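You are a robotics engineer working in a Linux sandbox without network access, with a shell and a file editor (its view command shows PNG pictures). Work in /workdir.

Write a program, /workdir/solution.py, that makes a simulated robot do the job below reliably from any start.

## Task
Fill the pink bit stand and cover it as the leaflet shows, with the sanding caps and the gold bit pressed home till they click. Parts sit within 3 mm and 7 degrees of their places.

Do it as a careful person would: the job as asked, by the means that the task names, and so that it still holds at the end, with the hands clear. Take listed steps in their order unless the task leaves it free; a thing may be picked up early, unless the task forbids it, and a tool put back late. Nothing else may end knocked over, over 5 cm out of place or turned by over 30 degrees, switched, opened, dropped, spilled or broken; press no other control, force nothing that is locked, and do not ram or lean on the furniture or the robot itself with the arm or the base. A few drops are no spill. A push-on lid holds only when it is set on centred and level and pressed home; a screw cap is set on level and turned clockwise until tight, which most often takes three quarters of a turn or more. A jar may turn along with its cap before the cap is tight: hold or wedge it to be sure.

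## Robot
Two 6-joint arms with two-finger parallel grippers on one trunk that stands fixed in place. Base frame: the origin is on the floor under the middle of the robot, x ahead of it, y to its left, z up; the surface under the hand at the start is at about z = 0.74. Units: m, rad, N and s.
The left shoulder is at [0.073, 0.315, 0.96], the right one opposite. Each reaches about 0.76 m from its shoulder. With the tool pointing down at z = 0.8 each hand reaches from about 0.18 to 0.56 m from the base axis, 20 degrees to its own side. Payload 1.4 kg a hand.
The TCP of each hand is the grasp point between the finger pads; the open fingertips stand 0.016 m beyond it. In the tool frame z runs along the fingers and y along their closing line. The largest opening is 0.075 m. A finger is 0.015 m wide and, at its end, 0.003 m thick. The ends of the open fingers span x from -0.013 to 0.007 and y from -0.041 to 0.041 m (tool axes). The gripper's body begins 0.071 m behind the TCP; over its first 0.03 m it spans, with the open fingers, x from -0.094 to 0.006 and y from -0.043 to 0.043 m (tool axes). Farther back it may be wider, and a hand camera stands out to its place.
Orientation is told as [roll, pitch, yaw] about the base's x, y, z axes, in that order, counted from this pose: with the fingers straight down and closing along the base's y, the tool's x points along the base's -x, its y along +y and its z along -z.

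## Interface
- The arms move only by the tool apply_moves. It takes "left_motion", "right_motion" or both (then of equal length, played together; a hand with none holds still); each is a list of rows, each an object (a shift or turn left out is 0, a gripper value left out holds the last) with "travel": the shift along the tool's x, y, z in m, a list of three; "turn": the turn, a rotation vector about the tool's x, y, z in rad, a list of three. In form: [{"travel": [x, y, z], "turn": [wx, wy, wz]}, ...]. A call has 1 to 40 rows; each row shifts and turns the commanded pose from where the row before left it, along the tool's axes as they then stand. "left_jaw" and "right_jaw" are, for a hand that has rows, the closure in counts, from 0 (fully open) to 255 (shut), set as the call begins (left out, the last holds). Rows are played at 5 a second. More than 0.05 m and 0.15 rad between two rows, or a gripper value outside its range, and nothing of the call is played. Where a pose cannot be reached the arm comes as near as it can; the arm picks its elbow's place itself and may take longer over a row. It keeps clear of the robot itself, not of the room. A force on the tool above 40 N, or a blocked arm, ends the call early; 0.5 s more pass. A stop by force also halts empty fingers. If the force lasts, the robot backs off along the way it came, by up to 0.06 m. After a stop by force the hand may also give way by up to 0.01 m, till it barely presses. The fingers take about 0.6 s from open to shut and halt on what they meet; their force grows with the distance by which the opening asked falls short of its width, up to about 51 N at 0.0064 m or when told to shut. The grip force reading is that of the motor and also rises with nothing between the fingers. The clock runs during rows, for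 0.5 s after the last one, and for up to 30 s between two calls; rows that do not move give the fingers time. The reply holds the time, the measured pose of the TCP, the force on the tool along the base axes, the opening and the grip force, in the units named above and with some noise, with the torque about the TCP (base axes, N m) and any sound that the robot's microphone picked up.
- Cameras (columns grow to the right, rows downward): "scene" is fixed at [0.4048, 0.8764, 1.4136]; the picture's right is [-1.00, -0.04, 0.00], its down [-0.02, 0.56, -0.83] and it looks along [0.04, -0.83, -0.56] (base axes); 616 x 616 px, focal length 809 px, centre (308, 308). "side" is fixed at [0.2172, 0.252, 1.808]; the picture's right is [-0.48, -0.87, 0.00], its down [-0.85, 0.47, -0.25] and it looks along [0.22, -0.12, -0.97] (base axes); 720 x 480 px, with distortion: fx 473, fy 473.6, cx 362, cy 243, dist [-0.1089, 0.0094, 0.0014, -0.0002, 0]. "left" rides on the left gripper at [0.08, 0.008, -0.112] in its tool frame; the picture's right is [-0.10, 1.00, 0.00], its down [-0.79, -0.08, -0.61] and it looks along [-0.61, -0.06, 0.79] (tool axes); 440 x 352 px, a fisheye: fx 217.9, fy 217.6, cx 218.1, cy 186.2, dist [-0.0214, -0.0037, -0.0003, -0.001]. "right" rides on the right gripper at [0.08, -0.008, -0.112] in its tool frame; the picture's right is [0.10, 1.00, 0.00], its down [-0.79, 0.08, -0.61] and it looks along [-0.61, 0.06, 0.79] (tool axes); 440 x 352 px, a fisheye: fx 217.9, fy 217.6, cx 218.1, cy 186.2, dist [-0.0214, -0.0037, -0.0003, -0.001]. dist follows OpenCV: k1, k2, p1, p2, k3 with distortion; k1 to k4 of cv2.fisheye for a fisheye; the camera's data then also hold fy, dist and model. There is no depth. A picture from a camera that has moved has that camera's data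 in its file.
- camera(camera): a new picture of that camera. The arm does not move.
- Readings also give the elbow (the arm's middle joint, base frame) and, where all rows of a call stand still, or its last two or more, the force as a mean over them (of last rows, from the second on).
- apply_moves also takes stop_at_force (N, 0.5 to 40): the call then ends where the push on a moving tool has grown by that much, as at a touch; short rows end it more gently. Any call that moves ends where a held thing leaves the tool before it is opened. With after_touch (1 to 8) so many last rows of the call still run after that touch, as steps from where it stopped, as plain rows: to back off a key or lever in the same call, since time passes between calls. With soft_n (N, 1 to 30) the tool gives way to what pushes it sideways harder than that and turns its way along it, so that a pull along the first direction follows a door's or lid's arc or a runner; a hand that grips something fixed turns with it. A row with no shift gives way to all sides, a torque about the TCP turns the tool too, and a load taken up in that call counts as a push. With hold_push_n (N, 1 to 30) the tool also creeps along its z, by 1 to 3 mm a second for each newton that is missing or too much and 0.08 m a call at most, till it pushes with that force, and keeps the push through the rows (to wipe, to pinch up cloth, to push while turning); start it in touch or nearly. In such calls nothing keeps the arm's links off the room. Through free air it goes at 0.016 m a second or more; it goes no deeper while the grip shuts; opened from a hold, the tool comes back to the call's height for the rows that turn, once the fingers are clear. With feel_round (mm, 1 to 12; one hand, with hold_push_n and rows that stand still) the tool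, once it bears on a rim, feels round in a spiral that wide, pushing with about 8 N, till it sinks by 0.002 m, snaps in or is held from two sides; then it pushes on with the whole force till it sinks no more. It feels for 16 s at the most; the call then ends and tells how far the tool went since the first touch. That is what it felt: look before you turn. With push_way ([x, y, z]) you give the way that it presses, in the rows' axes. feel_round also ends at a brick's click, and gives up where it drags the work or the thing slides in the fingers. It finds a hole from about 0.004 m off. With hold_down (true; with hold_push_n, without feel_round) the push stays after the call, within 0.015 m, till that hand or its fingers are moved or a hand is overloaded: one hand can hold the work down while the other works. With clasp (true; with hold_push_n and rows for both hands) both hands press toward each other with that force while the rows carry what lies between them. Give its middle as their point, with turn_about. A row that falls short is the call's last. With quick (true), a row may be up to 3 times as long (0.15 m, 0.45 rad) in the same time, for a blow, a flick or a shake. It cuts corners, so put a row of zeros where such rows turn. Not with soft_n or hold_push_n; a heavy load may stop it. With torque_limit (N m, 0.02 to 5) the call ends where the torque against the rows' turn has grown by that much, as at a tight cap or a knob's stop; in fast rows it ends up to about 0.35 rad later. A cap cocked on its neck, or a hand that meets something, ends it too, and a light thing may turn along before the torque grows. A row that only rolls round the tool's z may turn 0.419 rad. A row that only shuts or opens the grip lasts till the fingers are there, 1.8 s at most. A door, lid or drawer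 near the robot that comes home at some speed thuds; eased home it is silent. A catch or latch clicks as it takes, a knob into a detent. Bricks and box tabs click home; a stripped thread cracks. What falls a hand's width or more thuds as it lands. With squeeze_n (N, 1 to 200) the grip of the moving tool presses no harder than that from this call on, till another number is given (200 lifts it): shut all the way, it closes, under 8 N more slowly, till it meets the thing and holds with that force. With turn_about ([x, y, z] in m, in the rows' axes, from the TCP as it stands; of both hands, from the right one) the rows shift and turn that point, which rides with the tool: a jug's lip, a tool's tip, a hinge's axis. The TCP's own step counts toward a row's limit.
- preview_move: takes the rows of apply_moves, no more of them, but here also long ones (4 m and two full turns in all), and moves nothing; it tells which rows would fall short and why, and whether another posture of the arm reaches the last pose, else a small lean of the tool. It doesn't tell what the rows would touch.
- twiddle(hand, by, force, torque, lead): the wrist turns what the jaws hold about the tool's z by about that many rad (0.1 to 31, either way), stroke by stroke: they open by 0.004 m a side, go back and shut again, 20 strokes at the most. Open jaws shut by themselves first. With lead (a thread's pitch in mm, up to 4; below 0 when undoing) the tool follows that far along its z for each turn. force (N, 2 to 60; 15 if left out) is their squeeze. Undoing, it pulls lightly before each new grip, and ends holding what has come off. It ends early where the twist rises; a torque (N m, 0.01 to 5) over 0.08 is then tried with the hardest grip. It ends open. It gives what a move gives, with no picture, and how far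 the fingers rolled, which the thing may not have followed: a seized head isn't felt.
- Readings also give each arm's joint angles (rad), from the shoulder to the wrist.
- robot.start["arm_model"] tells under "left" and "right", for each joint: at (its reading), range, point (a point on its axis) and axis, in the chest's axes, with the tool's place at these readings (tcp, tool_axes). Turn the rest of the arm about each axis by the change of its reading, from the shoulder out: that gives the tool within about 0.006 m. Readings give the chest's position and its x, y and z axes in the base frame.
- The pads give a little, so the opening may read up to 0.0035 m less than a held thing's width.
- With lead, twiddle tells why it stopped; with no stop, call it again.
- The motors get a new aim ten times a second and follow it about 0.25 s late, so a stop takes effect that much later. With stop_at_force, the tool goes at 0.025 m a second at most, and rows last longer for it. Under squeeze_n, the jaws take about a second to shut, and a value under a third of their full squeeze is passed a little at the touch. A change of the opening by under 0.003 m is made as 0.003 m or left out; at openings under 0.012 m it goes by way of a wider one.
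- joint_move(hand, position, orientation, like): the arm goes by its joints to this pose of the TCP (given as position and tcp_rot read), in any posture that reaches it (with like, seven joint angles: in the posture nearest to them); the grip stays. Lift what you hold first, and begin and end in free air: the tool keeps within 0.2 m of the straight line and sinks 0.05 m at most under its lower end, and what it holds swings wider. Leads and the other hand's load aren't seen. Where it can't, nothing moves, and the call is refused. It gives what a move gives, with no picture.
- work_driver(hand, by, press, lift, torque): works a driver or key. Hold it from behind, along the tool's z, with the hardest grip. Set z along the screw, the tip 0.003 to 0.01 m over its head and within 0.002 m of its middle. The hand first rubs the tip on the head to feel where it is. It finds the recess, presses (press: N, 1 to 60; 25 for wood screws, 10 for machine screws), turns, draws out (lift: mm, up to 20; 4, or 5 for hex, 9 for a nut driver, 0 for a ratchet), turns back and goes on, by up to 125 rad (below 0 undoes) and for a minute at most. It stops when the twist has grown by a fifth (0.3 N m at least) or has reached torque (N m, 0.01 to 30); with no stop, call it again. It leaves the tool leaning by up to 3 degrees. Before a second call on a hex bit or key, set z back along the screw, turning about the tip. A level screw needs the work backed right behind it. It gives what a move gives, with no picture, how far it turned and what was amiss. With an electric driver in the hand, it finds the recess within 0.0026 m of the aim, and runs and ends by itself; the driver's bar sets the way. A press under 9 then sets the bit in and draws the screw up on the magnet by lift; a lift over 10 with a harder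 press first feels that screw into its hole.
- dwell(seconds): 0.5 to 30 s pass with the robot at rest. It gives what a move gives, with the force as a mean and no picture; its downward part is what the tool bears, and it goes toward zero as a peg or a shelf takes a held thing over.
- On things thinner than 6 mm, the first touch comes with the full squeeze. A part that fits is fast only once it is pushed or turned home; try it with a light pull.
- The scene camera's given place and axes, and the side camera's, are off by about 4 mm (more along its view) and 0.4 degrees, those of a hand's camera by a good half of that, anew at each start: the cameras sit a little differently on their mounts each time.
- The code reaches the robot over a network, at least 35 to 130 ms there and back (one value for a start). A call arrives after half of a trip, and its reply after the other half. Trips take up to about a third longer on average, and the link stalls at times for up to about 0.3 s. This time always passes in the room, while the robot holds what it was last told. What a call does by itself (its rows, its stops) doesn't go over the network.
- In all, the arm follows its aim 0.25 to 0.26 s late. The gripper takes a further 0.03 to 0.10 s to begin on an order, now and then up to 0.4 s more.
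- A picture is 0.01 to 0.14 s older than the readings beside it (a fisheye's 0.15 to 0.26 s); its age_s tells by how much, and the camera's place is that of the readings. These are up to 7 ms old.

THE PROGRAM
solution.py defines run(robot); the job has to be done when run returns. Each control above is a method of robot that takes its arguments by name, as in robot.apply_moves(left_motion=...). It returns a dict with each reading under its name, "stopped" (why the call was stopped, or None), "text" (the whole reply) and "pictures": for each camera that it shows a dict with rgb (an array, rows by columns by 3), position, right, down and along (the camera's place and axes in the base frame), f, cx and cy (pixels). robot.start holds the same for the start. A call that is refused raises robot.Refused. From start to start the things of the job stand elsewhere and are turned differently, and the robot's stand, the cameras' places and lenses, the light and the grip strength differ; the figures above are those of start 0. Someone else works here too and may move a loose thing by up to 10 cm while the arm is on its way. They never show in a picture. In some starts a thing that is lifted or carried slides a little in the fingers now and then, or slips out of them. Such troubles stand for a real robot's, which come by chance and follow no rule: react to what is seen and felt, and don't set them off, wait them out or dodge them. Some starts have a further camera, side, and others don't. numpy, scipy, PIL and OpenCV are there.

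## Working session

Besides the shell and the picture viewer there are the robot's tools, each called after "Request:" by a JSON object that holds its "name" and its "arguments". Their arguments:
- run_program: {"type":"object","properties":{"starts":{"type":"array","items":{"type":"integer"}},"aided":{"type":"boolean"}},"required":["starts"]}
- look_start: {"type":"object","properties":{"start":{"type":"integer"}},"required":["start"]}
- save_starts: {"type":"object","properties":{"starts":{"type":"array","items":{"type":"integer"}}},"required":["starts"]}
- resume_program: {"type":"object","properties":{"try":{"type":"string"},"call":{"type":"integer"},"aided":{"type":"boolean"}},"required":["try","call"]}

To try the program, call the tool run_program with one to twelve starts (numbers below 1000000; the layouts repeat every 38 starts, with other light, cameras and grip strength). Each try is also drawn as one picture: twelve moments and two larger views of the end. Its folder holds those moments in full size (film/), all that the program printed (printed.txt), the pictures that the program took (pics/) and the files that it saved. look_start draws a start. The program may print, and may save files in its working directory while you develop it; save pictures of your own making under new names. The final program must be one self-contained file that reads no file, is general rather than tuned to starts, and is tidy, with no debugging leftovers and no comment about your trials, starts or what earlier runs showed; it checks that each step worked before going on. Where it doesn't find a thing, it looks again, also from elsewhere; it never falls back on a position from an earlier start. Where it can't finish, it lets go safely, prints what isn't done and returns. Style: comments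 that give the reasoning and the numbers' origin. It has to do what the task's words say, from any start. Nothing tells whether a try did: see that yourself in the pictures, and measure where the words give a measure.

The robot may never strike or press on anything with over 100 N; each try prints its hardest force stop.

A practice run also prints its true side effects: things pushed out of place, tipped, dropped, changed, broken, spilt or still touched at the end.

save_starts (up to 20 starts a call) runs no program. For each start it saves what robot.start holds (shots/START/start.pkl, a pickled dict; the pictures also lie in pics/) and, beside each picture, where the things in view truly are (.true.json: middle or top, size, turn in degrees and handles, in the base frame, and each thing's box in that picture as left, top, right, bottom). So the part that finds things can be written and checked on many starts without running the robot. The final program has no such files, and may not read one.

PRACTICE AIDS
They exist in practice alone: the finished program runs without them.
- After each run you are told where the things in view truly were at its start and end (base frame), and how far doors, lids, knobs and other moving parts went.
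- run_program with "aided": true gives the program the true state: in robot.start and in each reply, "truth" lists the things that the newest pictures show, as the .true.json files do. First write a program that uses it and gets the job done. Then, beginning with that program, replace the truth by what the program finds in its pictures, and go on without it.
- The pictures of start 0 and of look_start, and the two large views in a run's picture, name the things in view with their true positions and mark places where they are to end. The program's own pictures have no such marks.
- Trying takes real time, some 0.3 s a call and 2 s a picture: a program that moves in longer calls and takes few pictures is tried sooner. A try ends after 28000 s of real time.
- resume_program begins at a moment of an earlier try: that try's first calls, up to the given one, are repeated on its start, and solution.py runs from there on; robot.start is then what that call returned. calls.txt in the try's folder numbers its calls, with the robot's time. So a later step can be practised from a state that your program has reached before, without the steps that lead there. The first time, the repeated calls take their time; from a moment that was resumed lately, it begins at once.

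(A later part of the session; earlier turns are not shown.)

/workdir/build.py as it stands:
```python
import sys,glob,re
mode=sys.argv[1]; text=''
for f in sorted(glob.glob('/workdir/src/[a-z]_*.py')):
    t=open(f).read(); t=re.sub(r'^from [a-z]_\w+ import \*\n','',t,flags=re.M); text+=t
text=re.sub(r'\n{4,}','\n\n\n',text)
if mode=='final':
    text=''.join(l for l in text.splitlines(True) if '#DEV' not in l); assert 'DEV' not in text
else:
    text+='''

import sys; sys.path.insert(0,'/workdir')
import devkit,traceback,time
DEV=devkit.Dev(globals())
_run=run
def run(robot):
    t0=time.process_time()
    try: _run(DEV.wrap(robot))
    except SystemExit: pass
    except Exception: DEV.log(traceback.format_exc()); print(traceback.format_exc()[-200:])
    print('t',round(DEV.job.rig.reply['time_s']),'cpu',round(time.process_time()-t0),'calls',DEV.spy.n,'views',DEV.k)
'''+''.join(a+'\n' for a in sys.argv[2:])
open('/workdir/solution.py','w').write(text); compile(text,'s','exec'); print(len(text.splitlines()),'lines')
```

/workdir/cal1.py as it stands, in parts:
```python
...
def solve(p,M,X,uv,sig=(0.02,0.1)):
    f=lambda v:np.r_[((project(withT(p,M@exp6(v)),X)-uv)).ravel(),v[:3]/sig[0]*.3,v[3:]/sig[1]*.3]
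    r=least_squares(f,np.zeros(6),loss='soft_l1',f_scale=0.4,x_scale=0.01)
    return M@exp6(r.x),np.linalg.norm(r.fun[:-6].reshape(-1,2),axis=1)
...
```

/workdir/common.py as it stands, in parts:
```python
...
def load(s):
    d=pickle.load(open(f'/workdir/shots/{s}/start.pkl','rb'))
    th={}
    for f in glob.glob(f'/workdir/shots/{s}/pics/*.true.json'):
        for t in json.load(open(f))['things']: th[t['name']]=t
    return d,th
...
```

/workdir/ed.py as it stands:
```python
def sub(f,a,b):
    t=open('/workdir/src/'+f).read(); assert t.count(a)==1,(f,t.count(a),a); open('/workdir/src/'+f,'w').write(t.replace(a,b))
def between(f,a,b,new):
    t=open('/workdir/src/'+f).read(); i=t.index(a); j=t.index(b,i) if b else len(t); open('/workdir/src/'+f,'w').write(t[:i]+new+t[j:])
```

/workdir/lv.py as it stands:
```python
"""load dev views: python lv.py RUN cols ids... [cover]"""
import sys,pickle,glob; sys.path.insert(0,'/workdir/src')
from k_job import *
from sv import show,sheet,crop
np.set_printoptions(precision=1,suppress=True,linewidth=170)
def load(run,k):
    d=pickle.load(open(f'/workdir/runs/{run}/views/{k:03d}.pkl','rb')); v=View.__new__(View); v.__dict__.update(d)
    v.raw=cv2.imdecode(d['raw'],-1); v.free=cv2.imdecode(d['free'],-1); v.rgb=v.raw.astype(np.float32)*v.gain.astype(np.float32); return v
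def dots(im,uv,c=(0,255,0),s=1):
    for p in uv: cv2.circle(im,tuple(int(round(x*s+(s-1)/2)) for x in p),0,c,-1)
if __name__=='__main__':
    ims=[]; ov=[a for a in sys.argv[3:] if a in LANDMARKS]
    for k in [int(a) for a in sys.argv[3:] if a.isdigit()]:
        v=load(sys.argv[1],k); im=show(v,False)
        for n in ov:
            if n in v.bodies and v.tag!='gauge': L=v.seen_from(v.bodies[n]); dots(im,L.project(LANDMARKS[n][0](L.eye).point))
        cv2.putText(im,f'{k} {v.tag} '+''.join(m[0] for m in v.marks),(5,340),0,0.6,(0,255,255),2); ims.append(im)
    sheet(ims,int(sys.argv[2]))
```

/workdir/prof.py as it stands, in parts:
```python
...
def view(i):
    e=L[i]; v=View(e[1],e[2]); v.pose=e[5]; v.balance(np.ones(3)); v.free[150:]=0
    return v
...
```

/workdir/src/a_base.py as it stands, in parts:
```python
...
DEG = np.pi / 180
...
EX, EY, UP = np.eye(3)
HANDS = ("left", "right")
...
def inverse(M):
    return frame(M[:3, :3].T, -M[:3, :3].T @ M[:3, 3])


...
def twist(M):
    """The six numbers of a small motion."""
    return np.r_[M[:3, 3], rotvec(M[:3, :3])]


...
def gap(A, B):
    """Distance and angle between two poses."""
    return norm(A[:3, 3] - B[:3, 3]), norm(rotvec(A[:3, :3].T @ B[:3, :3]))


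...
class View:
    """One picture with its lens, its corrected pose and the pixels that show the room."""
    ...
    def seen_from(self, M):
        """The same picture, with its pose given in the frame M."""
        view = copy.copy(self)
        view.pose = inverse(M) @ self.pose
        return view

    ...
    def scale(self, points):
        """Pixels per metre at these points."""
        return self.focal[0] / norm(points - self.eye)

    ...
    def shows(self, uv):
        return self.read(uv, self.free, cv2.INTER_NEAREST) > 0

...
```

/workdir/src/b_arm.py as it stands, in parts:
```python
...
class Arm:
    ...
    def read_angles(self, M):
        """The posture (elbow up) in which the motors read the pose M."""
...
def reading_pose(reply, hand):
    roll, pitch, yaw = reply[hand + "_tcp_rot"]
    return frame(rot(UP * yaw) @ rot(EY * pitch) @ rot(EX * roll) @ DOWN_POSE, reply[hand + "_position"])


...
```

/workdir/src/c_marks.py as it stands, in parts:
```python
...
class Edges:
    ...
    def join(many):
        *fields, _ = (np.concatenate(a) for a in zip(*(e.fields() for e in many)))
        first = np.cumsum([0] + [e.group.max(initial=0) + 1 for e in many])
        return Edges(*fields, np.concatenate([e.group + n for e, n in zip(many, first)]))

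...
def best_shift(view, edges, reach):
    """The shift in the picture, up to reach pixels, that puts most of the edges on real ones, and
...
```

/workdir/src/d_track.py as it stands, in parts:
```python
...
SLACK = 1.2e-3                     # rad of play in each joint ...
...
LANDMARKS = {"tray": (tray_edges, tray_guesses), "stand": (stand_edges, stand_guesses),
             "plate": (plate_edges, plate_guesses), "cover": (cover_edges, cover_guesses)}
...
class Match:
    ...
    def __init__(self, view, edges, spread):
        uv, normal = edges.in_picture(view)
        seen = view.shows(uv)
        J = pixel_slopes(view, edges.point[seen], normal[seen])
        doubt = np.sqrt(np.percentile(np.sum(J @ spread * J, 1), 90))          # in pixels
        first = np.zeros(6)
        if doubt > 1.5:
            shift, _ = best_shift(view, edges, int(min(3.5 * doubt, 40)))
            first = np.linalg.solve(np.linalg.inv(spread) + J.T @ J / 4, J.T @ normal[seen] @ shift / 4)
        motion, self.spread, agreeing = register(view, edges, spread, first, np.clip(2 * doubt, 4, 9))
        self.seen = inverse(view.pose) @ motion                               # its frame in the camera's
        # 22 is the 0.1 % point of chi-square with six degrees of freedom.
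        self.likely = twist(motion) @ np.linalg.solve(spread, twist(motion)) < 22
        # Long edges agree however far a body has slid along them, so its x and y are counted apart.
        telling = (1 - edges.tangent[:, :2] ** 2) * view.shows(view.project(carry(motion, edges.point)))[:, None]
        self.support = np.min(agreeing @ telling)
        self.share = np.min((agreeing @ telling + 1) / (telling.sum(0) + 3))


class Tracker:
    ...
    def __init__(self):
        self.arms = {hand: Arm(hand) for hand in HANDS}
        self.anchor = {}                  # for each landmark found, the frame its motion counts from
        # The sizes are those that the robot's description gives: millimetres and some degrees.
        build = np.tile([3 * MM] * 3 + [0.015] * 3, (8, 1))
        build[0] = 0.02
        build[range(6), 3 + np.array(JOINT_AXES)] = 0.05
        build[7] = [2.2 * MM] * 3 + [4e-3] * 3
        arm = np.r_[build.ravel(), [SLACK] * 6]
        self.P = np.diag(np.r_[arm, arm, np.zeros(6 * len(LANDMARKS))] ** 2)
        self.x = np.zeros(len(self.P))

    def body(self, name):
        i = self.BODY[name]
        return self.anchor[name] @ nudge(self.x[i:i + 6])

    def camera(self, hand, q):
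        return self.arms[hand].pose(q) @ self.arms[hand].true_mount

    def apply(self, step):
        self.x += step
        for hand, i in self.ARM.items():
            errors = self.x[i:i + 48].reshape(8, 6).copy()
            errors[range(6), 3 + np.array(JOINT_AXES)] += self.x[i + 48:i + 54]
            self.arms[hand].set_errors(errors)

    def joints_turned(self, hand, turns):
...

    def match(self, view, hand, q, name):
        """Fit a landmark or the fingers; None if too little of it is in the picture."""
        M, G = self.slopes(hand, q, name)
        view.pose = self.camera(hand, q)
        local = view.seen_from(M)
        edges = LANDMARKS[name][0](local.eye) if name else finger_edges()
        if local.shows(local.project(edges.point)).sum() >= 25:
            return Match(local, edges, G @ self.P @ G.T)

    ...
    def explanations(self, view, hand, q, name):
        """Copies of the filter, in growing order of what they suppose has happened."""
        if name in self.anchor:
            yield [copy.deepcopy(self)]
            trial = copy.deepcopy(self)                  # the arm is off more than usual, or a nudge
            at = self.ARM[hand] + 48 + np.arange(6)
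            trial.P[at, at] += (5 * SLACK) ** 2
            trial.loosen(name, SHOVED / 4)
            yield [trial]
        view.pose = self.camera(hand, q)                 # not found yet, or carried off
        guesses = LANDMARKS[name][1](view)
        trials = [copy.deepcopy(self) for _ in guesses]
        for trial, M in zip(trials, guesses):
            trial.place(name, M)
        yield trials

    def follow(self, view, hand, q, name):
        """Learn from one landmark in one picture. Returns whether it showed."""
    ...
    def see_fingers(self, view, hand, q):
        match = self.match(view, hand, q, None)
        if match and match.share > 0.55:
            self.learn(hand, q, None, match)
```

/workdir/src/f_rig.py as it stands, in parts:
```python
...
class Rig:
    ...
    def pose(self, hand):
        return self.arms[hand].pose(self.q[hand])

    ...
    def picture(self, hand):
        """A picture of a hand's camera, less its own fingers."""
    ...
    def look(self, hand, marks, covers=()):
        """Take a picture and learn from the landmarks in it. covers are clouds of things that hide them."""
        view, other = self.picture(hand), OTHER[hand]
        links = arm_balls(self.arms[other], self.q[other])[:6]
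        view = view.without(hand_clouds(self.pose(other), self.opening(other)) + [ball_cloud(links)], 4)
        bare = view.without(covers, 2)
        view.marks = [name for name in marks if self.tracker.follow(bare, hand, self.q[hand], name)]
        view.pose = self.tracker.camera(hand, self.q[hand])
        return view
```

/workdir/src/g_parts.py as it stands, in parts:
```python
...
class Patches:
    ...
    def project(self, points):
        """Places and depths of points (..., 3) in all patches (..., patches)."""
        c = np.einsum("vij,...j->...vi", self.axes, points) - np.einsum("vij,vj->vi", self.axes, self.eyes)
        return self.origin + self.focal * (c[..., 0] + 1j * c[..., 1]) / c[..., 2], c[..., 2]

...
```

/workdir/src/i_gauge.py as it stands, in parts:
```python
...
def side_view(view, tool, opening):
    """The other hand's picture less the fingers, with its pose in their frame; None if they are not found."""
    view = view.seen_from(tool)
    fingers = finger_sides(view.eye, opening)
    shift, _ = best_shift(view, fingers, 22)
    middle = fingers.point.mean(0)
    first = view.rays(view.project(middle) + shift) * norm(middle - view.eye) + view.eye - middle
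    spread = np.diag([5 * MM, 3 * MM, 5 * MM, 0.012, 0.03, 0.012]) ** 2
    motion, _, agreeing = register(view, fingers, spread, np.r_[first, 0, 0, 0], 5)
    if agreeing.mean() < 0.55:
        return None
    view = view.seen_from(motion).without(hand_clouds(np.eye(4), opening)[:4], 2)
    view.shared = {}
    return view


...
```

```bash
cd /workdir; python - <<'E'
import cv2,numpy as np,json
fs=['runs/031_start8/pics/069_right','runs/030_start8/pics/073_right','runs/030_start8/pics/075_right','runs/030_start8/pics/078_right']
ims=[cv2.imread(f+'.png') for f in fs]
cv2.imwrite('view/a.png',np.vstack([np.hstack(ims[:2]),np.hstack(ims[2:])]))
for f in fs: print(json.load(open(f+'.json')))
E
```

```text
{'position': [0.2979, -0.0802, 1.0186], 'right': [0.2888, 0.707, 0.6456], 'down': [0.878, -0.4645, 0.1159], 'along': [0.3818, 0.5333, -0.7548], 'f': 217.9, 'cx': 218.1, 'cy': 186.2, 'fy': 217.6, 'dist': [-0.0214, -0.0037, -0.0003, -0.001], 'model': 'fisheye', 'age_s': 0.228}
{'position': [0.3143, -0.0767, 1.018], 'right': [0.3105, 0.7118, 0.63], 'down': [0.8789, -0.4674, 0.0948], 'along': [0.362, 0.5242, -0.7708], 'f': 217.9, 'cx': 218.1, 'cy': 186.2, 'fy': 217.6, 'dist': [-0.0214, -0.0037, -0.0003, -0.001], 'model': 'fisheye', 'age_s': 0.25}
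{'position': [0.3262, -0.0771, 1.0189], 'right': [0.3091, 0.7131, 0.6293], 'down': [0.8828, -0.4612, 0.089], 'along': [0.3537, 0.5281, -0.772], 'f': 217.9, 'cx': 218.1, 'cy': 186.2, 'fy': 217.6, 'dist': [-0.0214, -0.0037, -0.0003, -0.001], 'model': 'fisheye', 'age_s': 0.231}
{'position': [0.3031, -0.0786, 1.017], 'right': [0.3089, 0.7127, 0.6298], 'down': [0.8839, -0.4595, 0.0864], 'along': [0.351, 0.53, -0.7719], 'f': 217.9, 'cx': 218.1, 'cy': 186.2, 'fy': 217.6, 'dist': [-0.0214, -0.0037, -0.0003, -0.001], 'model': 'fisheye', 'age_s': 0.246}
```

View /workdir/view/a.png

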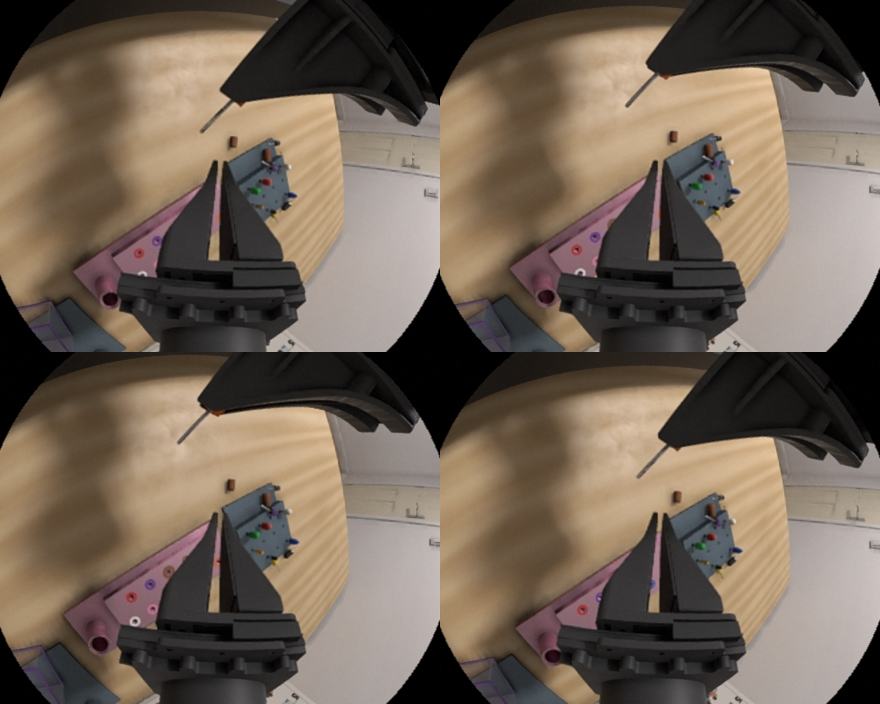

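```bash
cd /workdir; OMP_NUM_THREADS=1 python lv.py 030_start8 3 5 6 7 8 9 10 tray stand plate cover; sed -n 1,11p runs/031_start8/log.txt; python - <<'E'
from lv import *
for run in ('030_start8','031_start8'):
  for k in range(4,12):
    v=load(run,k); print(run,k,v.camera,v.marks,{n:(M[:3,3]*1000).round().tolist()+[round(np.degrees(np.arctan2(M[1,0],M[0,0])),1)] for n,M in v.bodies.items()}, 'told-true',((v.told[:3,3]-v.pose[:3,3])*1000).round(), round(gap(v.told,v.pose)[1]/DEG,1))
E
```

```text
  [v1 look l t call 4]
  [v2 look l t call 6]
  [v3 look l ts call 8]
  [v4 look l ts call 10]
  [v5 look r ts call 13]
  [v6 look r ts call 15]
  [v7 look r tsp call 17]
  [v8 look r p call 19]
  [v9 look r c call 21]
  [v10 look r tsc call 23]
  [v11 look l ts call 26]
030_start8 4 left ['tray', 'stand'] {'tray': [498.0, 179.0, 740.0, np.float64(-1.6)], 'stand': [458.0, -13.0, 740.0, np.float64(-90.2)]} told-true [-12.   4.   6.] 4.5
030_start8 5 right ['tray'] {'tray': [498.0, 179.0, 740.0, np.float64(-1.6)], 'stand': [458.0, -13.0, 740.0, np.float64(-90.2)]} told-true [ 29. -13.  20.] 9.2
030_start8 6 right ['tray', 'stand'] {'tray': [498.0, 179.0, 740.0, np.float64(-1.6)], 'stand': [455.0, -12.0, 740.0, np.float64(-90.4)]} told-true [ 9. 12. -4.] 4.0
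030_start8 7 right ['tray', 'stand', 'plate'] {'tray': [498.0, 179.0, 740.0, np.float64(-1.6)], 'stand': [457.0, -15.0, 740.0, np.float64(-90.1)], 'plate': [518.0, -309.0, 740.0, np.float64(-1.4)]} told-true [17. 11. -1.] 3.2
030_start8 8 right ['plate'] {'tray': [498.0, 179.0, 740.0, np.float64(-1.6)], 'stand': [457.0, -15.0, 740.0, np.float64(-90.0)], 'plate': [510.0, -298.0, 740.0, np.float64(-2.0)]} told-true [17. -4.  5.] 4.1
030_start8 9 right ['cover'] {'tray': [498.0, 179.0, 740.0, np.float64(-1.6)], 'stand': [457.0, -15.0, 740.0, np.float64(-90.0)], 'plate': [510.0, -298.0, 740.0, np.float64(-2.0)], 'cover': [433.0, -320.0, 745.0, np.float64(72.4)]} told-true [15. -5.  5.] 3.8
030_start8 10 right ['tray', 'stand', 'cover'] {'tray': [498.0, 179.0, 740.0, np.float64(-1.6)], 'stand': [457.0, -15.0, 740.0, np.float64(-90.1)], 'plate': [513.0, -298.0, 740.0, np.float64(-1.9)], 'cover': [436.0, -326.0, 744.0, np.float64(72.8)]} told-true [15.  9. -1.] 2.1
030_start8 11 left ['tray', 'stand'] {'tray': [498.0, 179.0, 740.0, np.float64(-1.6)], 'stand': [457.0, -14.0, 740.0, np.float64(-90.2)], 'plate': [513.0, -298.0, 740.0, np.float64(-1.9)], 'cover': [436.0, -325.0, 744.0, np.float64(72.8)]} told-true [-14.   5.   2.] 4.4
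031_start8 4 left ['tray', 'stand'] {'tray': [498.0, 179.0, 740.0, np.float64(-1.8)], 'stand': [458.0, -13.0, 740.0, np.float64(-90.3)]} told-true [-12.   4.   6.] 4.4
031_start8 5 right ['tray', 'stand'] {'tray': [498.0, 179.0, 740.0, np.float64(-1.8)], 'stand': [458.0, -13.0, 740.0, np.float64(-90.3)]} told-true [-1.  4.  8.] 3.4
031_start8 6 right ['tray', 'stand'] {'tray': [498.0, 179.0, 740.0, np.float64(-1.8)], 'stand': [458.0, -13.0, 740.0, np.float64(-90.3)]} told-true [ 4. 12. -1.] 3.5
031_start8 7 right ['tray', 'stand', 'plate'] {'tray': [498.0, 179.0, 740.0, np.float64(-1.8)], 'stand': [458.0, -13.0, 740.0, np.float64(-90.3)], 'plate': [518.0, -310.0, 740.0, np.float64(-1.7)]} told-true [13. 13. -3.] 3.2
031_start8 8 right ['plate'] {'tray': [498.0, 179.0, 740.0, np.float64(-1.8)], 'stand': [458.0, -13.0, 740.0, np.float64(-90.3)], 'plate': [519.0, -310.0, 740.0, np.float64(-1.7)]} told-true [4. 8. 3.] 3.4
031_start8 9 right ['cover'] {'tray': [498.0, 179.0, 740.0, np.float64(-1.8)], 'stand': [458.0, -13.0, 740.0, np.float64(-90.3)], 'plate': [519.0, -309.0, 740.0, np.float64(-1.7)], 'cover': [437.0, -333.0, 745.0, np.float64(72.0)]} told-true [4. 9. 3.] 3.3
031_start8 10 right ['tray', 'stand', 'cover'] {'tray': [498.0, 179.0, 740.0, np.float64(-1.8)], 'stand': [458.0, -13.0, 740.0, np.float64(-90.3)], 'plate': [519.0, -309.0, 740.0, np.float64(-1.7)], 'cover': [437.0, -332.0, 745.0, np.float64(72.1)]} told-true [15. 12. -3.] 3.0
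031_start8 11 left ['tray', 'stand'] {'tray': [498.0, 179.0, 740.0, np.float64(-1.8)], 'stand': [458.0, -13.0, 740.0, np.float64(-90.3)], 'plate': [519.0, -309.0, 740.0, np.float64(-1.7)], 'cover': [437.0, -332.0, 745.0, np.float64(72.1)]} told-true [-10.   3.   1.] 3.9
```

View /workdir/view/a.png

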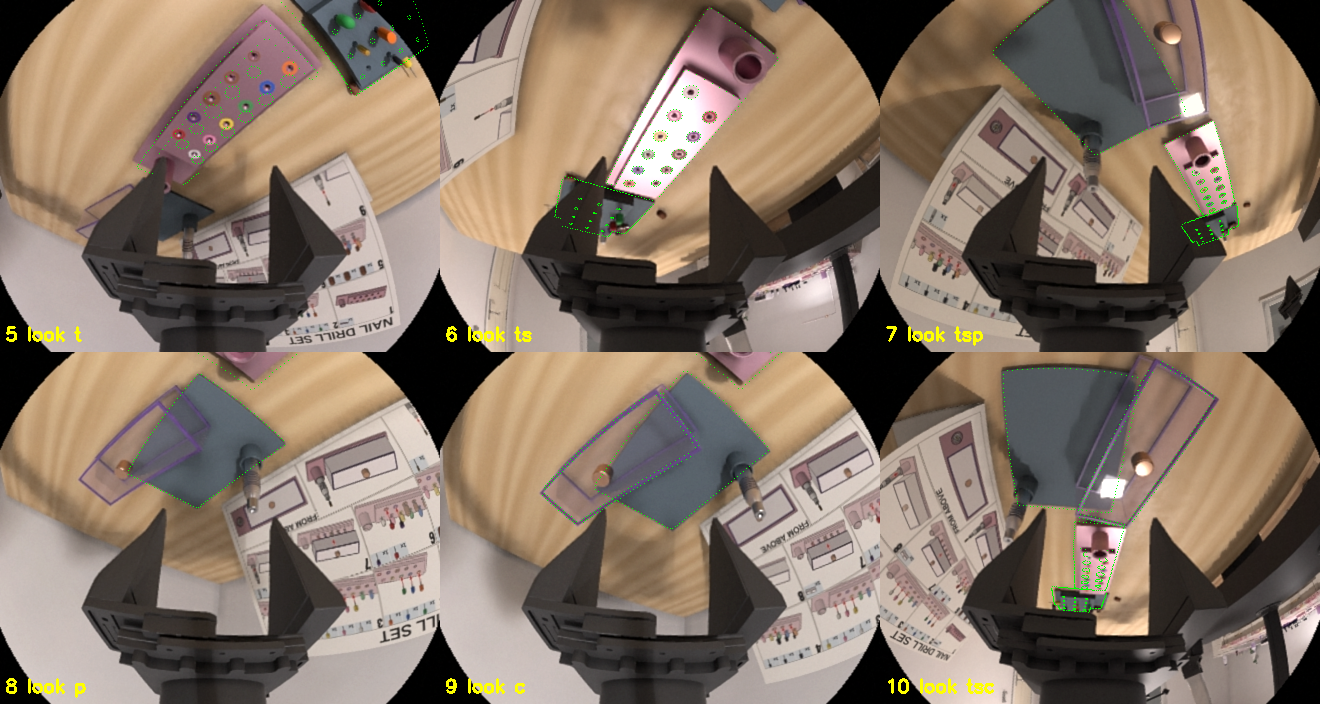

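```bash
cd /workdir; python - <<'E'
from ed import *
sub('d_track.py','''        # 22 is the 0.1 % point of chi-square with six degrees of freedom.
        self.likely = twist(motion) @ np.linalg.solve(spread, twist(motion)) < 22
''','''        # 22 is the 0.1 % point of chi-square with six degrees of freedom. In a wide search a mere
        # corner of a body fits in many places.
        self.likely = twist(motion) @ np.linalg.solve(spread, twist(motion)) < 22 and (doubt < 6 or seen.mean() > 0.55)
''')
sub('d_track.py','''    def match(self, view, hand, q, name):
        """Fit a landmark or the fingers; None if too little of it is in the picture."""
''','''    def prominence(self, view, name):
        """How large a known landmark shows in a picture."""
        if name not in self.anchor:
            return 0
        local = view.seen_from(self.body(name))
        points = LANDMARKS[name][0](local.eye).point
        return np.mean(local.shows(local.project(points)) * local.scale(points))

    def match(self, view, hand, q, name):
        """Fit a landmark or the fingers; None if too little of it is in the picture."""
''')
sub('d_track.py','''            trial.P[at, at] += (5 * SLACK) ** 2
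''','''            trial.P[at, at] += (5 * SLACK) ** 2
            at = self.ARM[hand] + np.arange(48)
            trial.P[at, at] += (0.1 * self.build) ** 2
''')
sub('d_track.py','''        arm = np.r_[build.ravel(), [SLACK] * 6]
''','''        self.build = build.ravel()
        arm = np.r_[self.build, [SLACK] * 6]
''')
sub('f_rig.py','''        view.marks = [name for name in marks if self.tracker.follow(bare, hand, self.q[hand], name)]
''','''        marks = sorted(marks, key=lambda name: -self.tracker.prominence(bare, name))
        view.marks = [name for name in marks if self.tracker.follow(bare, hand, self.q[hand], name)]
''')
sub('i_gauge.py','best_shift(view, fingers, 22)','best_shift(view, fingers, 36)')
E
cat > rep2.py <<'E'
"""replay the survey views of runs through a fresh tracker"""
from lv import *
import json,os
def replay(run,n=11,verbose=False):
    T=Tracker(); out=[]; st=run.split('start')[1]
    S=pickle.load(open(f'shots/{st}/start.pkl','rb')) if os.path.exists(f'shots/{st}/start.pkl') else None
    if S is None: return
    for h in HANDS: T.arms[h].mount=inverse(reading_pose(S,h))@View(h,S['pictures'][h]).told
    T.apply(0); last={}
    for k in range(1,n+1):
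        if not os.path.exists(f'runs/{run}/views/{k:03d}.pkl'): break
        v=load(run,k)
        if v.tag!='look': continue
        h=v.camera; a=T.arms[h]; q=a.read_angles(v.told@inverse(a.mount))
        if h in last: T.joints_turned(h,q-last[h])
        last[h]=q
        if v.openings[h]>0.074:
            w=copy.copy(v); w.free=View(h,dict(rgb=v.raw,f=v.focal[0],cx=v.centre[0],cy=v.centre[1],model='fisheye',right=EX,down=EY,along=UP,position=UP)).free; w.shared={}
            T.see_fingers(w,h,q)
        old=v.pose; v.pose=T.camera(h,q); marks=[m for m in LANDMARKS if m in v.marks or m in ('tray','stand') and m in T.anchor]
        marks=sorted(marks,key=lambda m:-T.prominence(v,m))
        got=[m for m in marks if T.follow(v,h,q,m)]
        out.append(f"{h[0]}:{''.join(m[0] for m in got)}/{''.join(m[0] for m in v.marks)}:{gap(old,T.camera(h,q))[0]*1000:.0f}")
    print(run,*out)
if __name__=='__main__':
    for run in sys.argv[1:]: replay(run)
E
ls shots | tr '\n' ' '; OMP_NUM_THREADS=1 python rep2.py $(ls runs | awk '$0>"022"')
```

```text
0 1 10 11 12 13 14 15 16 17 18 19 2 20 21 22 23 24 25 26 27 28 29 3 30 31 32 33 34 35 36 37 4 5 6 7 8 9 022_start13 l:t/t:3 l:t/t:4 l:s/ts:1 l:s/ts:4 r:st/ts:4 r:st/ts:3 r:stp/tsp:4 r:p/p:4 r:c/c:4 r:st/ts:4 l:ts/ts:3
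022_start14 l:t/t:3 l:t/t:4 l:ts/ts:3 l:s/s:3 r:st/ts:4 r:st/ts:1 r:sp/sp:2 r:pst/tp:5 r:s/s:3 r:c/c:5 l:ts/ts:4
022_start2 l:t/t:0 l:t/t:0 l:ts/ts:0 l:st/ts:0 r:st/ts:1 r:st/ts:0 r:stp/tsp:1 r:p/p:1 r:c/c:0 r:cs/sc:1 l:ts/ts:0
023_start13 l:t/t:3 l:t/t:4 l:s/ts:1 l:s/ts:4 r:st/ts:3 r:st/ts:4 r:p/sp:3 r:pst/tsp:5 r:st/ts:4 r:c/c:4 l:ts/ts:4
023_start14 l:t/t:3 l:t/t:4 l:s/s:3 l:s/s:3 r:st/ts:4 r:st/ts:2 r:p/p:3 r:pst/tsp:14 r:s/s:13 r:c/c:15 l:ts/ts:3
023_start2 l:t/t:4 l:t/t:4 l:ts/ts:4 l:st/ts:3 r:st/ts:3 r:st/ts:4 r:sp/sp:4 r:p/p:4 r:c/c:4 r:cs/tsc:5 l:ts/ts:4
024_start2
025_start2
026_start14 l:t/t:3 l:t/t:4 l:s/s:4 l:s/s:3 r:st/t:26 r:st/ts:2 r:p/p:7 r:pt/tp:13 r:s/s:2 r:c/c:10 l:ts/ts:3
026_start2 l:t/t:0 l:t/t:0 l:ts/ts:1 l:st/ts:1 r:st/ts:0 r:st/ts:1 r:sp/sp:1 r:p/p:1 r:c/c:1 r:cs/tsc:1 l:ts/ts:0
027_start2 l:t/t:4 l:t/t:4 l:s/ts:10 l:st/ts:4 r:st/ts:3
027_start5 l:t/t:4 l:t/t:4 l:s/s:4 l:st/ts:3 r:st/ts:4 r:s/s:3 r:sp/sp:4 r:ps/sp:3 r:stc/tsc:3 r:s/s:3 l:ts/ts:3
028_start1 l:t/t:0 l:t/t:0 l:t/t:0 l:ts/ts:2 r:st/ts:1 r:s/s:0 r:sp/sp:1 r:spt/sp:2 r:s/sc:1 r:sc/sc:4 l:ts/ts:0
028_start8 l:t/t:1 l:t/t:6 l:ts/ts:9 l:s/ts:4 r:st/ts:6 r:st/ts:9 r:stp/tsp:14 r:p/p:11 r:c/c:11 r:cs/tsc:15 l:ts/ts:2
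029_start1
030_start1 l:t/t:0 l:t/t:0 l:ts/ts:0 l:ts/ts:0 r:st/ts:0 r:st/ts:9 r:stp/sp:8 r:sp/sp:4 r:s/s:4 r:stc/tsc:6 l:ts/ts:0
030_start11 l:t/t:3 l:t/t:4 l:ts/ts:4 l:st/ts:4 r:st/t:37 r:st/ts:6 r:sp/sp:9 r:pst/tsp:12 r:stc/tsc:10 r:cs/c:7 l:ts/ts:3
030_start15 l:/:1 l:/:2 l:/:2 l:t/t:0 l:ts/ts:0 l:ts/ts:0 r:st/t:36 r:st/ts:1 r:sp/sp:2 r:spt/tsp:5 r:s/sc:8
030_start7 l:t/t:3 l:t/t:3 l:ts/ts:4 l:s/s:3 r:st/ts:4 r:st/ts:3 r:stp/tsp:3 r:p/p:4 r:c/c:4 r:cs/sc:3 l:ts/ts:3
030_start8 l:t/t:4 l:t/t:4 l:ts/ts:4 l:st/ts:4 r:s/t:34 r:st/ts:3 r:stp/tsp:2 r:p/p:15 r:c/c:11 r:cst/tsc:3 l:ts/ts:3
030_start9 l:t/t:0 l:t/t:0 l:s/s:0 l:st/ts:1 r:st/t:23 r:st/ts:6 r:stp/tsp:8 r:p/p:9 r:c/c:8 r:cs/sc:8 l:ts/ts:2
031_start8 l:t/t:3 l:t/t:4 l:ts/ts:4 l:st/ts:4 r:st/ts:4 r:st/ts:4 r:stp/tsp:4 r:p/p:4 r:c/c:4 r:cst/tsc:4 l:ts/ts:4
```

```bash
cd /workdir; OMP_NUM_THREADS=1 python lv.py 030_start15 3 1 2 3 4 5 6 tray stand; python build.py dev
```

```text
2670 lines
```

View /workdir/view/a.png

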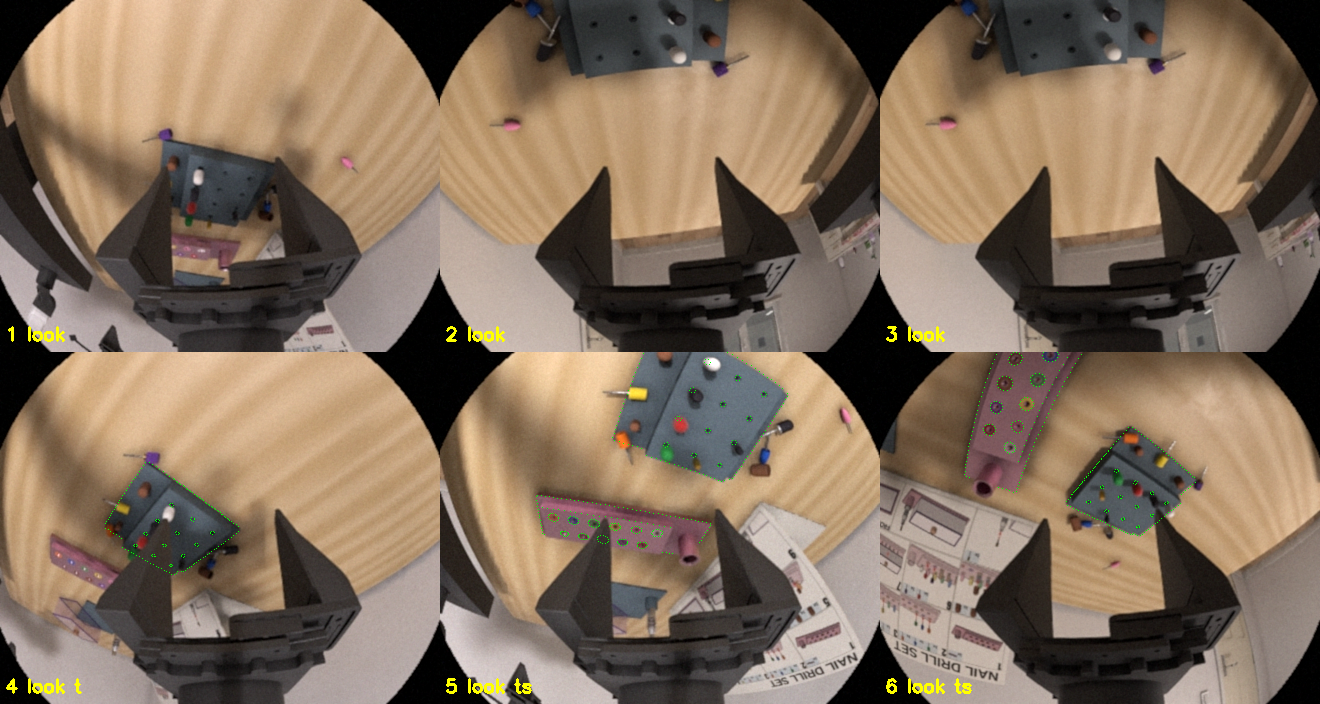

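Request:
{"name": "run_program", "arguments": {"starts": [1,7,8,9,11,15], "aided": true}}

```text
start 1: the program ran to its end; ended at 4489 s after 2391 calls; force stops 0; side effects: none; picture: runs/032_start1/film.png
truly, at the start (base frame, m): bit stand middle [0.509, -0.175, 0.765], turned -2.0 degrees; orange polisher middle [0.573, -0.046, 0.746], turned -61.0 degrees; blue polisher middle [0.572, 0.138, 0.769], turned -90.0 degrees; green polisher middle [0.457, 0.187, 0.746], turned -56.0 degrees; yellow polisher middle [0.534, 0.165, 0.746], turned 88.0 degrees; pink polisher middle [0.572, 0.042, 0.769], turned -90.0 degrees; white polisher middle [0.608, 0.077, 0.747], turned 50.0 degrees; small mandrel middle [0.572, 0.074, 0.765], turned -90.0 degrees; medium mandrel middle [0.459, 0.063, 0.752], turned 109.0 degrees; large mandrel middle [0.467, 0.091, 0.754], turned 145.0 degrees; purple brush bit middle [0.502, 0.011, 0.746], turned 104.0 degrees; red felt bit middle [0.631, 0.133, 0.746], turned 34.0 degrees; drill handpiece middle [0.635, -0.307, 0.799], turned -85.0 degrees; clear dust cover middle [0.545, -0.413, 0.783], turned -106.0 degrees; small sanding cap middle [0.475, 0.01, 0.745], turned -59.0 degrees; medium sanding cap middle [0.472, 0.13, 0.755], turned -90.0 degrees
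truly, at the end (base frame, m): bit stand middle [0.509, -0.175, 0.765], turned -2.0 degrees; orange polisher middle [0.41, -0.157, 0.767], turned 16.0 degrees; blue polisher middle [0.44, -0.157, 0.77], turned -60.0 degrees; green polisher middle [0.47, -0.158, 0.767], turned -115.0 degrees; yellow polisher middle [0.5, -0.159, 0.767], turned 31.0 degrees; pink polisher middle [0.529, -0.159, 0.769], turned -69.0 degrees; white polisher middle [0.56, -0.161, 0.767], turned 111.0 degrees; medium mandrel middle [0.454, -0.189, 0.768], turned 51.0 degrees; large mandrel middle [0.484, -0.191, 0.77], turned 21.0 degrees; purple brush bit middle [0.514, -0.191, 0.767], turned -176.0 degrees; red felt bit middle [0.545, -0.193, 0.767], turned -67.0 degrees; drill handpiece middle [0.346, -0.402, 0.749], turned 146.0 degrees; clear dust cover middle [0.486, -0.174, 0.787], turned -2.0 degrees; small sanding cap middle [0.426, -0.188, 0.782], turned -158.0 degrees; medium sanding cap middle [0.453, -0.189, 0.784], turned -57.0 degrees; large sanding cap middle [0.484, -0.192, 0.787], turned -148.0 degrees
Setback: it slipped out of the fingers
Setback: the green is no longer where it was
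Setback: the left arm stopped: stopped in row 13 (left hand): the held thing left the tool; the commanded pose is now the measured one
Setback: the fingers did not close on the small cap
Setback: the large cap does not go home
Setback: the large cap is not to be found
Setback: the large cap is not to be found
Setback: the large cap is not to be found
Setback: the large cap is not to be found
Setback: the large cap is not to be found
Setback: the fingers did not close on the large cap
Setback: the fingers did not close on the large cap
Setback: the fingers did not close on the large cap
Setback: the handpiece cannot be put in as it is held
Setback: the handpiece's top is not to be seen
Setback: the handpiece's top is not to be seen
Setback: the handpiece's top is not to be seen
Setback: the handpiece's top is not to be seen
Setback: the fingers did not close on the handpiece
Setback: the handpiece's top is not to be seen
Setback: the handpiece's top is not to be seen
Setback: the handpiece's top is not to be seen
Not done: large cap, handpiece, gold
t 4489 cpu 269 calls 2391 views 747

start 7: the program ran to its end; ended at 2268 s after 1331 calls; force stops 0; side effects: none; picture: runs/032_start7/film.png
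truly, at the start (base frame, m): bit stand middle [0.485, -0.01, 0.765], turned 149.0 degrees; orange polisher middle [0.54, 0.224, 0.767], turned -90.0 degrees; blue polisher middle [0.617, 0.258, 0.746], turned -11.0 degrees; green polisher middle [0.508, 0.192, 0.767], turned -90.0 degrees; yellow polisher middle [0.544, 0.153, 0.746], turned -69.0 degrees; pink polisher middle [0.572, 0.192, 0.769], turned -90.0 degrees; white polisher middle [0.517, 0.314, 0.746], turned 84.0 degrees; small mandrel middle [0.572, 0.224, 0.765], turned -90.0 degrees; medium mandrel middle [0.605, 0.132, 0.746], turned 21.0 degrees; large mandrel middle [0.558, 0.327, 0.748], turned 75.0 degrees; purple brush bit middle [0.628, 0.201, 0.746], turned 169.0 degrees; red felt bit middle [0.571, 0.257, 0.766], turned 23.0 degrees; drill handpiece middle [0.624, -0.189, 0.799], turned -82.0 degrees; clear dust cover middle [0.551, -0.259, 0.783], turned -82.0 degrees; small sanding cap middle [0.446, 0.31, 0.745], turned 51.0 degrees; medium sanding cap middle [0.472, 0.28, 0.755], turned -90.0 degrees
truly, at the end (base frame, m): bit stand middle [0.472, -0.029, 0.765], turned 161.0 degrees; orange polisher middle [0.561, -0.076, 0.767], turned -117.0 degrees; blue polisher middle [0.532, -0.067, 0.77], turned 140.0 degrees; green polisher middle [0.503, -0.057, 0.767], turned -90.0 degrees; yellow polisher middle [0.475, -0.048, 0.767], turned -19.0 degrees; pink polisher middle [0.447, -0.038, 0.77], turned -125.0 degrees; white polisher middle [0.419, -0.029, 0.767], turned 138.0 degrees; small mandrel middle [0.557, -0.041, 0.765], turned -57.0 degrees; medium mandrel middle [0.529, -0.032, 0.768], turned 36.0 degrees; large mandrel middle [0.499, -0.022, 0.77], turned -4.0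 degrees; purple brush bit middle [0.472, -0.013, 0.768], turned -92.0 degrees; red felt bit middle [0.443, -0.003, 0.767], turned 20.0 degrees; drill handpiece middle [0.384, 0.387, 0.749], turned -143.0 degrees; clear dust cover middle [0.496, -0.037, 0.787], turned -19.0 degrees; small sanding cap middle [0.557, -0.041, 0.782], turned -153.0 degrees; medium sanding cap middle [0.529, -0.033, 0.784], turned -114.0 degrees
Setback: the small cap cannot be put in as it is held
Setback: the gold is not in its place
Setback: how the gold is held is not to be seen
Setback: how the gold is held is not to be seen
Setback: how the gold is held is not to be seen
Setback: the left arm stopped: stopped in row 3 (left hand): the held thing left the tool; the commanded pose is now the measured one
Setback: how the gold is held is not to be seen
Setback: how the gold is held is not to be seen
Setback: how the gold is held is not to be seen
Setback: how the gold is held is not to be seen
Not done: gold
t 2268 cpu 101 calls 1331 views 325

start 8: the program ran to its end; ended at 4025 s after 2080 calls; force stops 0; side effects: none; picture: runs/032_start8/film.png
truly, at the start (base frame, m): bit stand middle [0.456, -0.027, 0.765], turned -89.0 degrees; orange polisher middle [0.49, 0.174, 0.767], turned -90.0 degrees; blue polisher middle [0.522, 0.238, 0.769], turned -90.0 degrees; green polisher middle [0.458, 0.142, 0.767], turned -90.0 degrees; yellow polisher middle [0.561, 0.203, 0.752], turned -74.0 degrees; pink polisher middle [0.462, 0.265, 0.746], turned 77.0 degrees; white polisher middle [0.458, 0.238, 0.767], turned -90.0 degrees; small mandrel middle [0.522, 0.174, 0.765], turned -90.0 degrees; medium mandrel middle [0.415, 0.254, 0.747], turned 161.0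 degrees; large mandrel middle [0.565, 0.264, 0.748], turned 4.0 degrees; purple brush bit middle [0.439, 0.201, 0.768], turned 138.0 degrees; red felt bit middle [0.458, 0.174, 0.766], turned -90.0 degrees; drill handpiece middle [0.575, -0.235, 0.799], turned -90.0 degrees; clear dust cover middle [0.442, -0.321, 0.783], turned 74.0 degrees; small sanding cap middle [0.546, 0.117, 0.745], turned 119.0 degrees; medium sanding cap middle [0.376, 0.153, 0.746], turned -120.0 degrees
truly, at the end (base frame, m): bit stand middle [0.457, -0.027, 0.765], turned -89.0 degrees; orange polisher middle [0.47, 0.072, 0.767], turned -119.0 degrees; blue polisher middle [0.471, 0.042, 0.769], turned -142.0 degrees; green polisher middle [0.472, 0.013, 0.767], turned -65.0 degrees; yellow polisher middle [0.472, -0.018, 0.767], turned 56.0 degrees; pink polisher middle [0.473, -0.047, 0.77], turned 68.0 degrees; white polisher middle [0.474, -0.077, 0.767], turned -162.0 degrees; small mandrel middle [0.439, 0.057, 0.766], turned -104.0 degrees; large mandrel middle [0.439, -0.004, 0.77], turned 36.0 degrees; purple brush bit middle [0.44, -0.033, 0.768], turned 50.0 degrees; red felt bit middle [0.442, -0.064, 0.766], turned 67.0 degrees; drill handpiece middle [0.416, -0.189, 0.749], turned -63.0 degrees; clear dust cover middle [0.456, -0.004, 0.787], turned 92.0 degrees; small sanding cap middle [0.44, 0.057, 0.782], turned 163.0 degrees; medium sanding cap middle [0.438, 0.026, 0.784], turned -13.0 degrees; large sanding cap middle [0.439, -0.005, 0.786], turned -174.0 degrees
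Setback: the medium cap did not go in
Setback: the gold is not in its place
Setback: the gold is not to be found
Setback: the gold is not to be found
Setback: the gold is not to be found
Setback: the gold is not to be found
Setback: the gold is not to be found
Setback: no way to take the gold
Setback: no way to take the gold
Setback: no way to take the gold
Not done: gold
t 4025 cpu 220 calls 2080 views 644

start 9: the program ran to its end; ended at 1827 s after 993 calls; force stops 0; side effects: none; picture: runs/032_start9/film.png
truly, at the start (base frame, m): bit stand middle [0.45, 0.031, 0.765], turned -30.0 degrees; orange polisher middle [0.49, 0.224, 0.767], turned -90.0 degrees; blue polisher middle [0.56, 0.222, 0.747], turned 34.0 degrees; green polisher middle [0.272, 0.344, 0.746], turned -87.0 degrees; yellow polisher middle [0.395, 0.279, 0.746], turned -179.0 degrees; pink polisher middle [0.522, 0.192, 0.769], turned -90.0 degrees; white polisher middle [0.392, 0.314, 0.746], turned 90.0 degrees; small mandrel middle [0.522, 0.224, 0.765], turned -90.0 degrees; medium mandrel middle [0.458, 0.256, 0.767], turned -90.0 degrees; large mandrel middle [0.429, 0.174, 0.754], turned 179.0 degrees; purple brush bit middle [0.522, 0.256, 0.767], turned -90.0 degrees; red felt bit middle [0.394, 0.153, 0.746], turned -62.0 degrees; drill handpiece middle [0.581, -0.197, 0.799], turned -95.0 degrees; clear dust cover middle [0.4, -0.262, 0.781], turned -118.0 degrees; small sanding cap middle [0.421, 0.201, 0.753], turned -90.0 degrees; medium sanding cap middle [0.552, 0.339, 0.747], turned -96.0 degrees
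truly, at the end (base frame, m): bit stand middle [0.45, 0.031, 0.765], turned -30.0 degrees; orange polisher middle [0.372, 0.094, 0.767], turned 49.0 degrees; blue polisher middle [0.397, 0.079, 0.77], turned 145.0 degrees; green polisher middle [0.424, 0.064, 0.767], turned -96.0 degrees; yellow polisher middle [0.45, 0.05, 0.767], turned 144.0 degrees; pink polisher middle [0.476, 0.034, 0.769], turned -88.0 degrees; white polisher middle [0.502, 0.019, 0.767], turned 125.0 degrees; small mandrel middle [0.368, 0.058, 0.766], turned -132.0 degrees; medium mandrel middle [0.394, 0.044, 0.768], turned 35.0 degrees; large mandrel middle [0.421, 0.029, 0.77], turned 45.0 degrees; purple brush bit middle [0.448, 0.014, 0.768], turned -120.0 degrees; red felt bit middle [0.474, -0.001, 0.767], turned -95.0 degrees; drill handpiece middle [0.54, -0.021, 0.803], turned -68.0 degrees; clear dust cover middle [0.429, 0.043, 0.787], turned -29.0 degrees; small sanding cap middle [0.367, 0.058, 0.782], turned -104.0 degrees; medium sanding cap middle [0.394, 0.044, 0.784], turned -106.0 degrees
Setback: the fingers did not close on the yellow
All is in its place.
t 1827 cpu 96 calls 993 views 271

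start 11: the program ran to its end; ended at 1704 s after 1004 calls; force stops 0; side effects: none; picture: runs/032_start11/film.png
truly, at the start (base frame, m): bit stand middle [0.455, -0.09, 0.765], turned -90.0 degrees; orange polisher middle [0.55, 0.245, 0.746], turned 74.0 degrees; blue polisher middle [0.522, 0.188, 0.769], turned -90.0 degrees; green polisher middle [0.432, 0.214, 0.746], turned 85.0 degrees; yellow polisher middle [0.405, 0.21, 0.747], turned -143.0 degrees; pink polisher middle [0.604, 0.102, 0.746], turned 35.0 degrees; white polisher middle [0.458, 0.188, 0.767], turned -90.0 degrees; small mandrel middle [0.522, 0.124, 0.765], turned -90.0 degrees; medium mandrel middle [0.458, 0.156, 0.767], turned -90.0 degrees; large mandrel middle [0.591, 0.174, 0.748], turned 7.0 degrees; purple brush bit middle [0.409, 0.067, 0.746], turned -106.0 degrees; red felt bit middle [0.458, 0.124, 0.766], turned -90.0 degrees; drill handpiece middle [0.575, -0.285, 0.799], turned -90.0 degrees; clear dust cover middle [0.459, -0.39, 0.783], turned 132.0 degrees; small sanding cap middle [0.422, 0.1, 0.753], turned -90.0 degrees; medium sanding cap middle [0.422, 0.18, 0.755], turned -90.0 degrees
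truly, at the end (base frame, m): bit stand middle [0.455, -0.09, 0.765], turned -90.0 degrees; orange polisher middle [0.471, 0.009, 0.767], turned 95.0 degrees; blue polisher middle [0.471, -0.021, 0.769], turned -115.0 degrees; green polisher middle [0.471, -0.05, 0.767], turned 47.0 degrees; yellow polisher middle [0.471, -0.081, 0.767], turned 83.0 degrees; pink polisher middle [0.471, -0.111, 0.769], turned -84.0 degrees; white polisher middle [0.471, -0.141, 0.767], turned -50.0 degrees; large mandrel middle [0.438, -0.065, 0.77], turned -65.0 degrees; purple brush bit middle [0.44, -0.097, 0.767], turned 67.0 degrees; red felt bit middle [0.439, -0.126, 0.766], turned -151.0 degrees; drill handpiece middle [0.455, -0.194, 0.803], turned -54.0 degrees; clear dust cover middle [0.456, -0.065, 0.787], turned 90.0 degrees; small sanding cap middle [0.439, -0.005, 0.782], turned -44.0 degrees; medium sanding cap middle [0.439, -0.036, 0.784], turned -60.0 degrees; large sanding cap middle [0.438, -0.064, 0.786], turned -123.0 degrees; gold carbide bit middle [0.455, -0.194, 0.862], turned -113.0 degrees
Setback: the left arm stopped: stopped in row 11 (left hand): the held thing left the tool; the commanded pose is now the measured one
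All is in its place.
t 1704 cpu 75 calls 1004 views 242

start 15: the program ran to its end; ended at 1861 s after 1115 calls; force stops 1, the hardest at 40 N; side effects: none; picture: runs/032_start15/film.png
truly, at the start (base frame, m): bit stand middle [0.448, -0.108, 0.765], turned 6.0 degrees; orange polisher middle [0.422, 0.02, 0.752], turned -145.0 degrees; blue polisher middle [0.571, 0.084, 0.746], turned -156.0 degrees; green polisher middle [0.458, 0.042, 0.767], turned -90.0 degrees; yellow polisher middle [0.401, 0.081, 0.752], turned 102.0 degrees; pink polisher middle [0.659, 0.192, 0.746], turned -108.0 degrees; white polisher middle [0.458, 0.138, 0.767], turned -90.0 degrees; small mandrel middle [0.522, 0.074, 0.765], turned -90.0 degrees; medium mandrel middle [0.458, 0.106, 0.767], turned -90.0 degrees; large mandrel middle [0.566, 0.11, 0.748], turned 131.0 degrees; purple brush bit middle [0.395, 0.159, 0.746], turned 121.0 degrees; red felt bit middle [0.458, 0.074, 0.766], turned -90.0 degrees; drill handpiece middle [0.575, -0.335, 0.799], turned -90.0 degrees; clear dust cover middle [0.461, -0.423, 0.783], turned -51.0 degrees; small sanding cap middle [0.422, 0.05, 0.753], turned -90.0 degrees; medium sanding cap middle [0.422, 0.13, 0.755], turned -90.0 degrees
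truly, at the end (base frame, m): bit stand middle [0.448, -0.108, 0.765], turned 6.0 degrees; orange polisher middle [0.348, -0.102, 0.767], turned -171.0 degrees; blue polisher middle [0.378, -0.099, 0.769], turned -99.0 degrees; green polisher middle [0.407, -0.096, 0.767], turned -55.0 degrees; yellow polisher middle [0.438, -0.093, 0.767], turned 31.0 degrees; pink polisher middle [0.685, 0.182, 0.746], turned 105.0 degrees; white polisher middle [0.497, -0.087, 0.767], turned -122.0 degrees; medium mandrel middle [0.396, -0.13, 0.768], turned -72.0 degrees; large mandrel middle [0.426, -0.127, 0.77], turned 171.0 degrees; purple brush bit middle [0.456, -0.123, 0.768], turned 31.0 degrees; red felt bit middle [0.486, -0.121, 0.767], turned -117.0 degrees; drill handpiece middle [0.551, -0.098, 0.803], turned -52.0 degrees; clear dust cover middle [0.425, -0.111, 0.787], turned 6.0 degrees; small sanding cap middle [0.366, -0.132, 0.782], turned -107.0 degrees; medium sanding cap middle [0.397, -0.13, 0.784], turned -153.0 degrees; large sanding cap middle [0.427, -0.127, 0.786], turned -75.0 degrees
Setback: the fingers did not close on the pink
Setback: no way to take the pink
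Setback: no way to take the pink
Setback: no way to take the pink
Setback: no way to take the pink
Setback: the left arm stopped: stopped in row 11 (left hand): the force on the tool passed its limit at 40 N (the readings are from after the stop); the commanded pose is now the measured one
Setback: no way to take the pink
Setback: no way to take the pink
Setback: no way to take the pink
Setback: no way to take the pink
Setback: how the small cap is held is not to be seen
Not done: pink
t 1861 cpu 92 calls 1115 views 282
```

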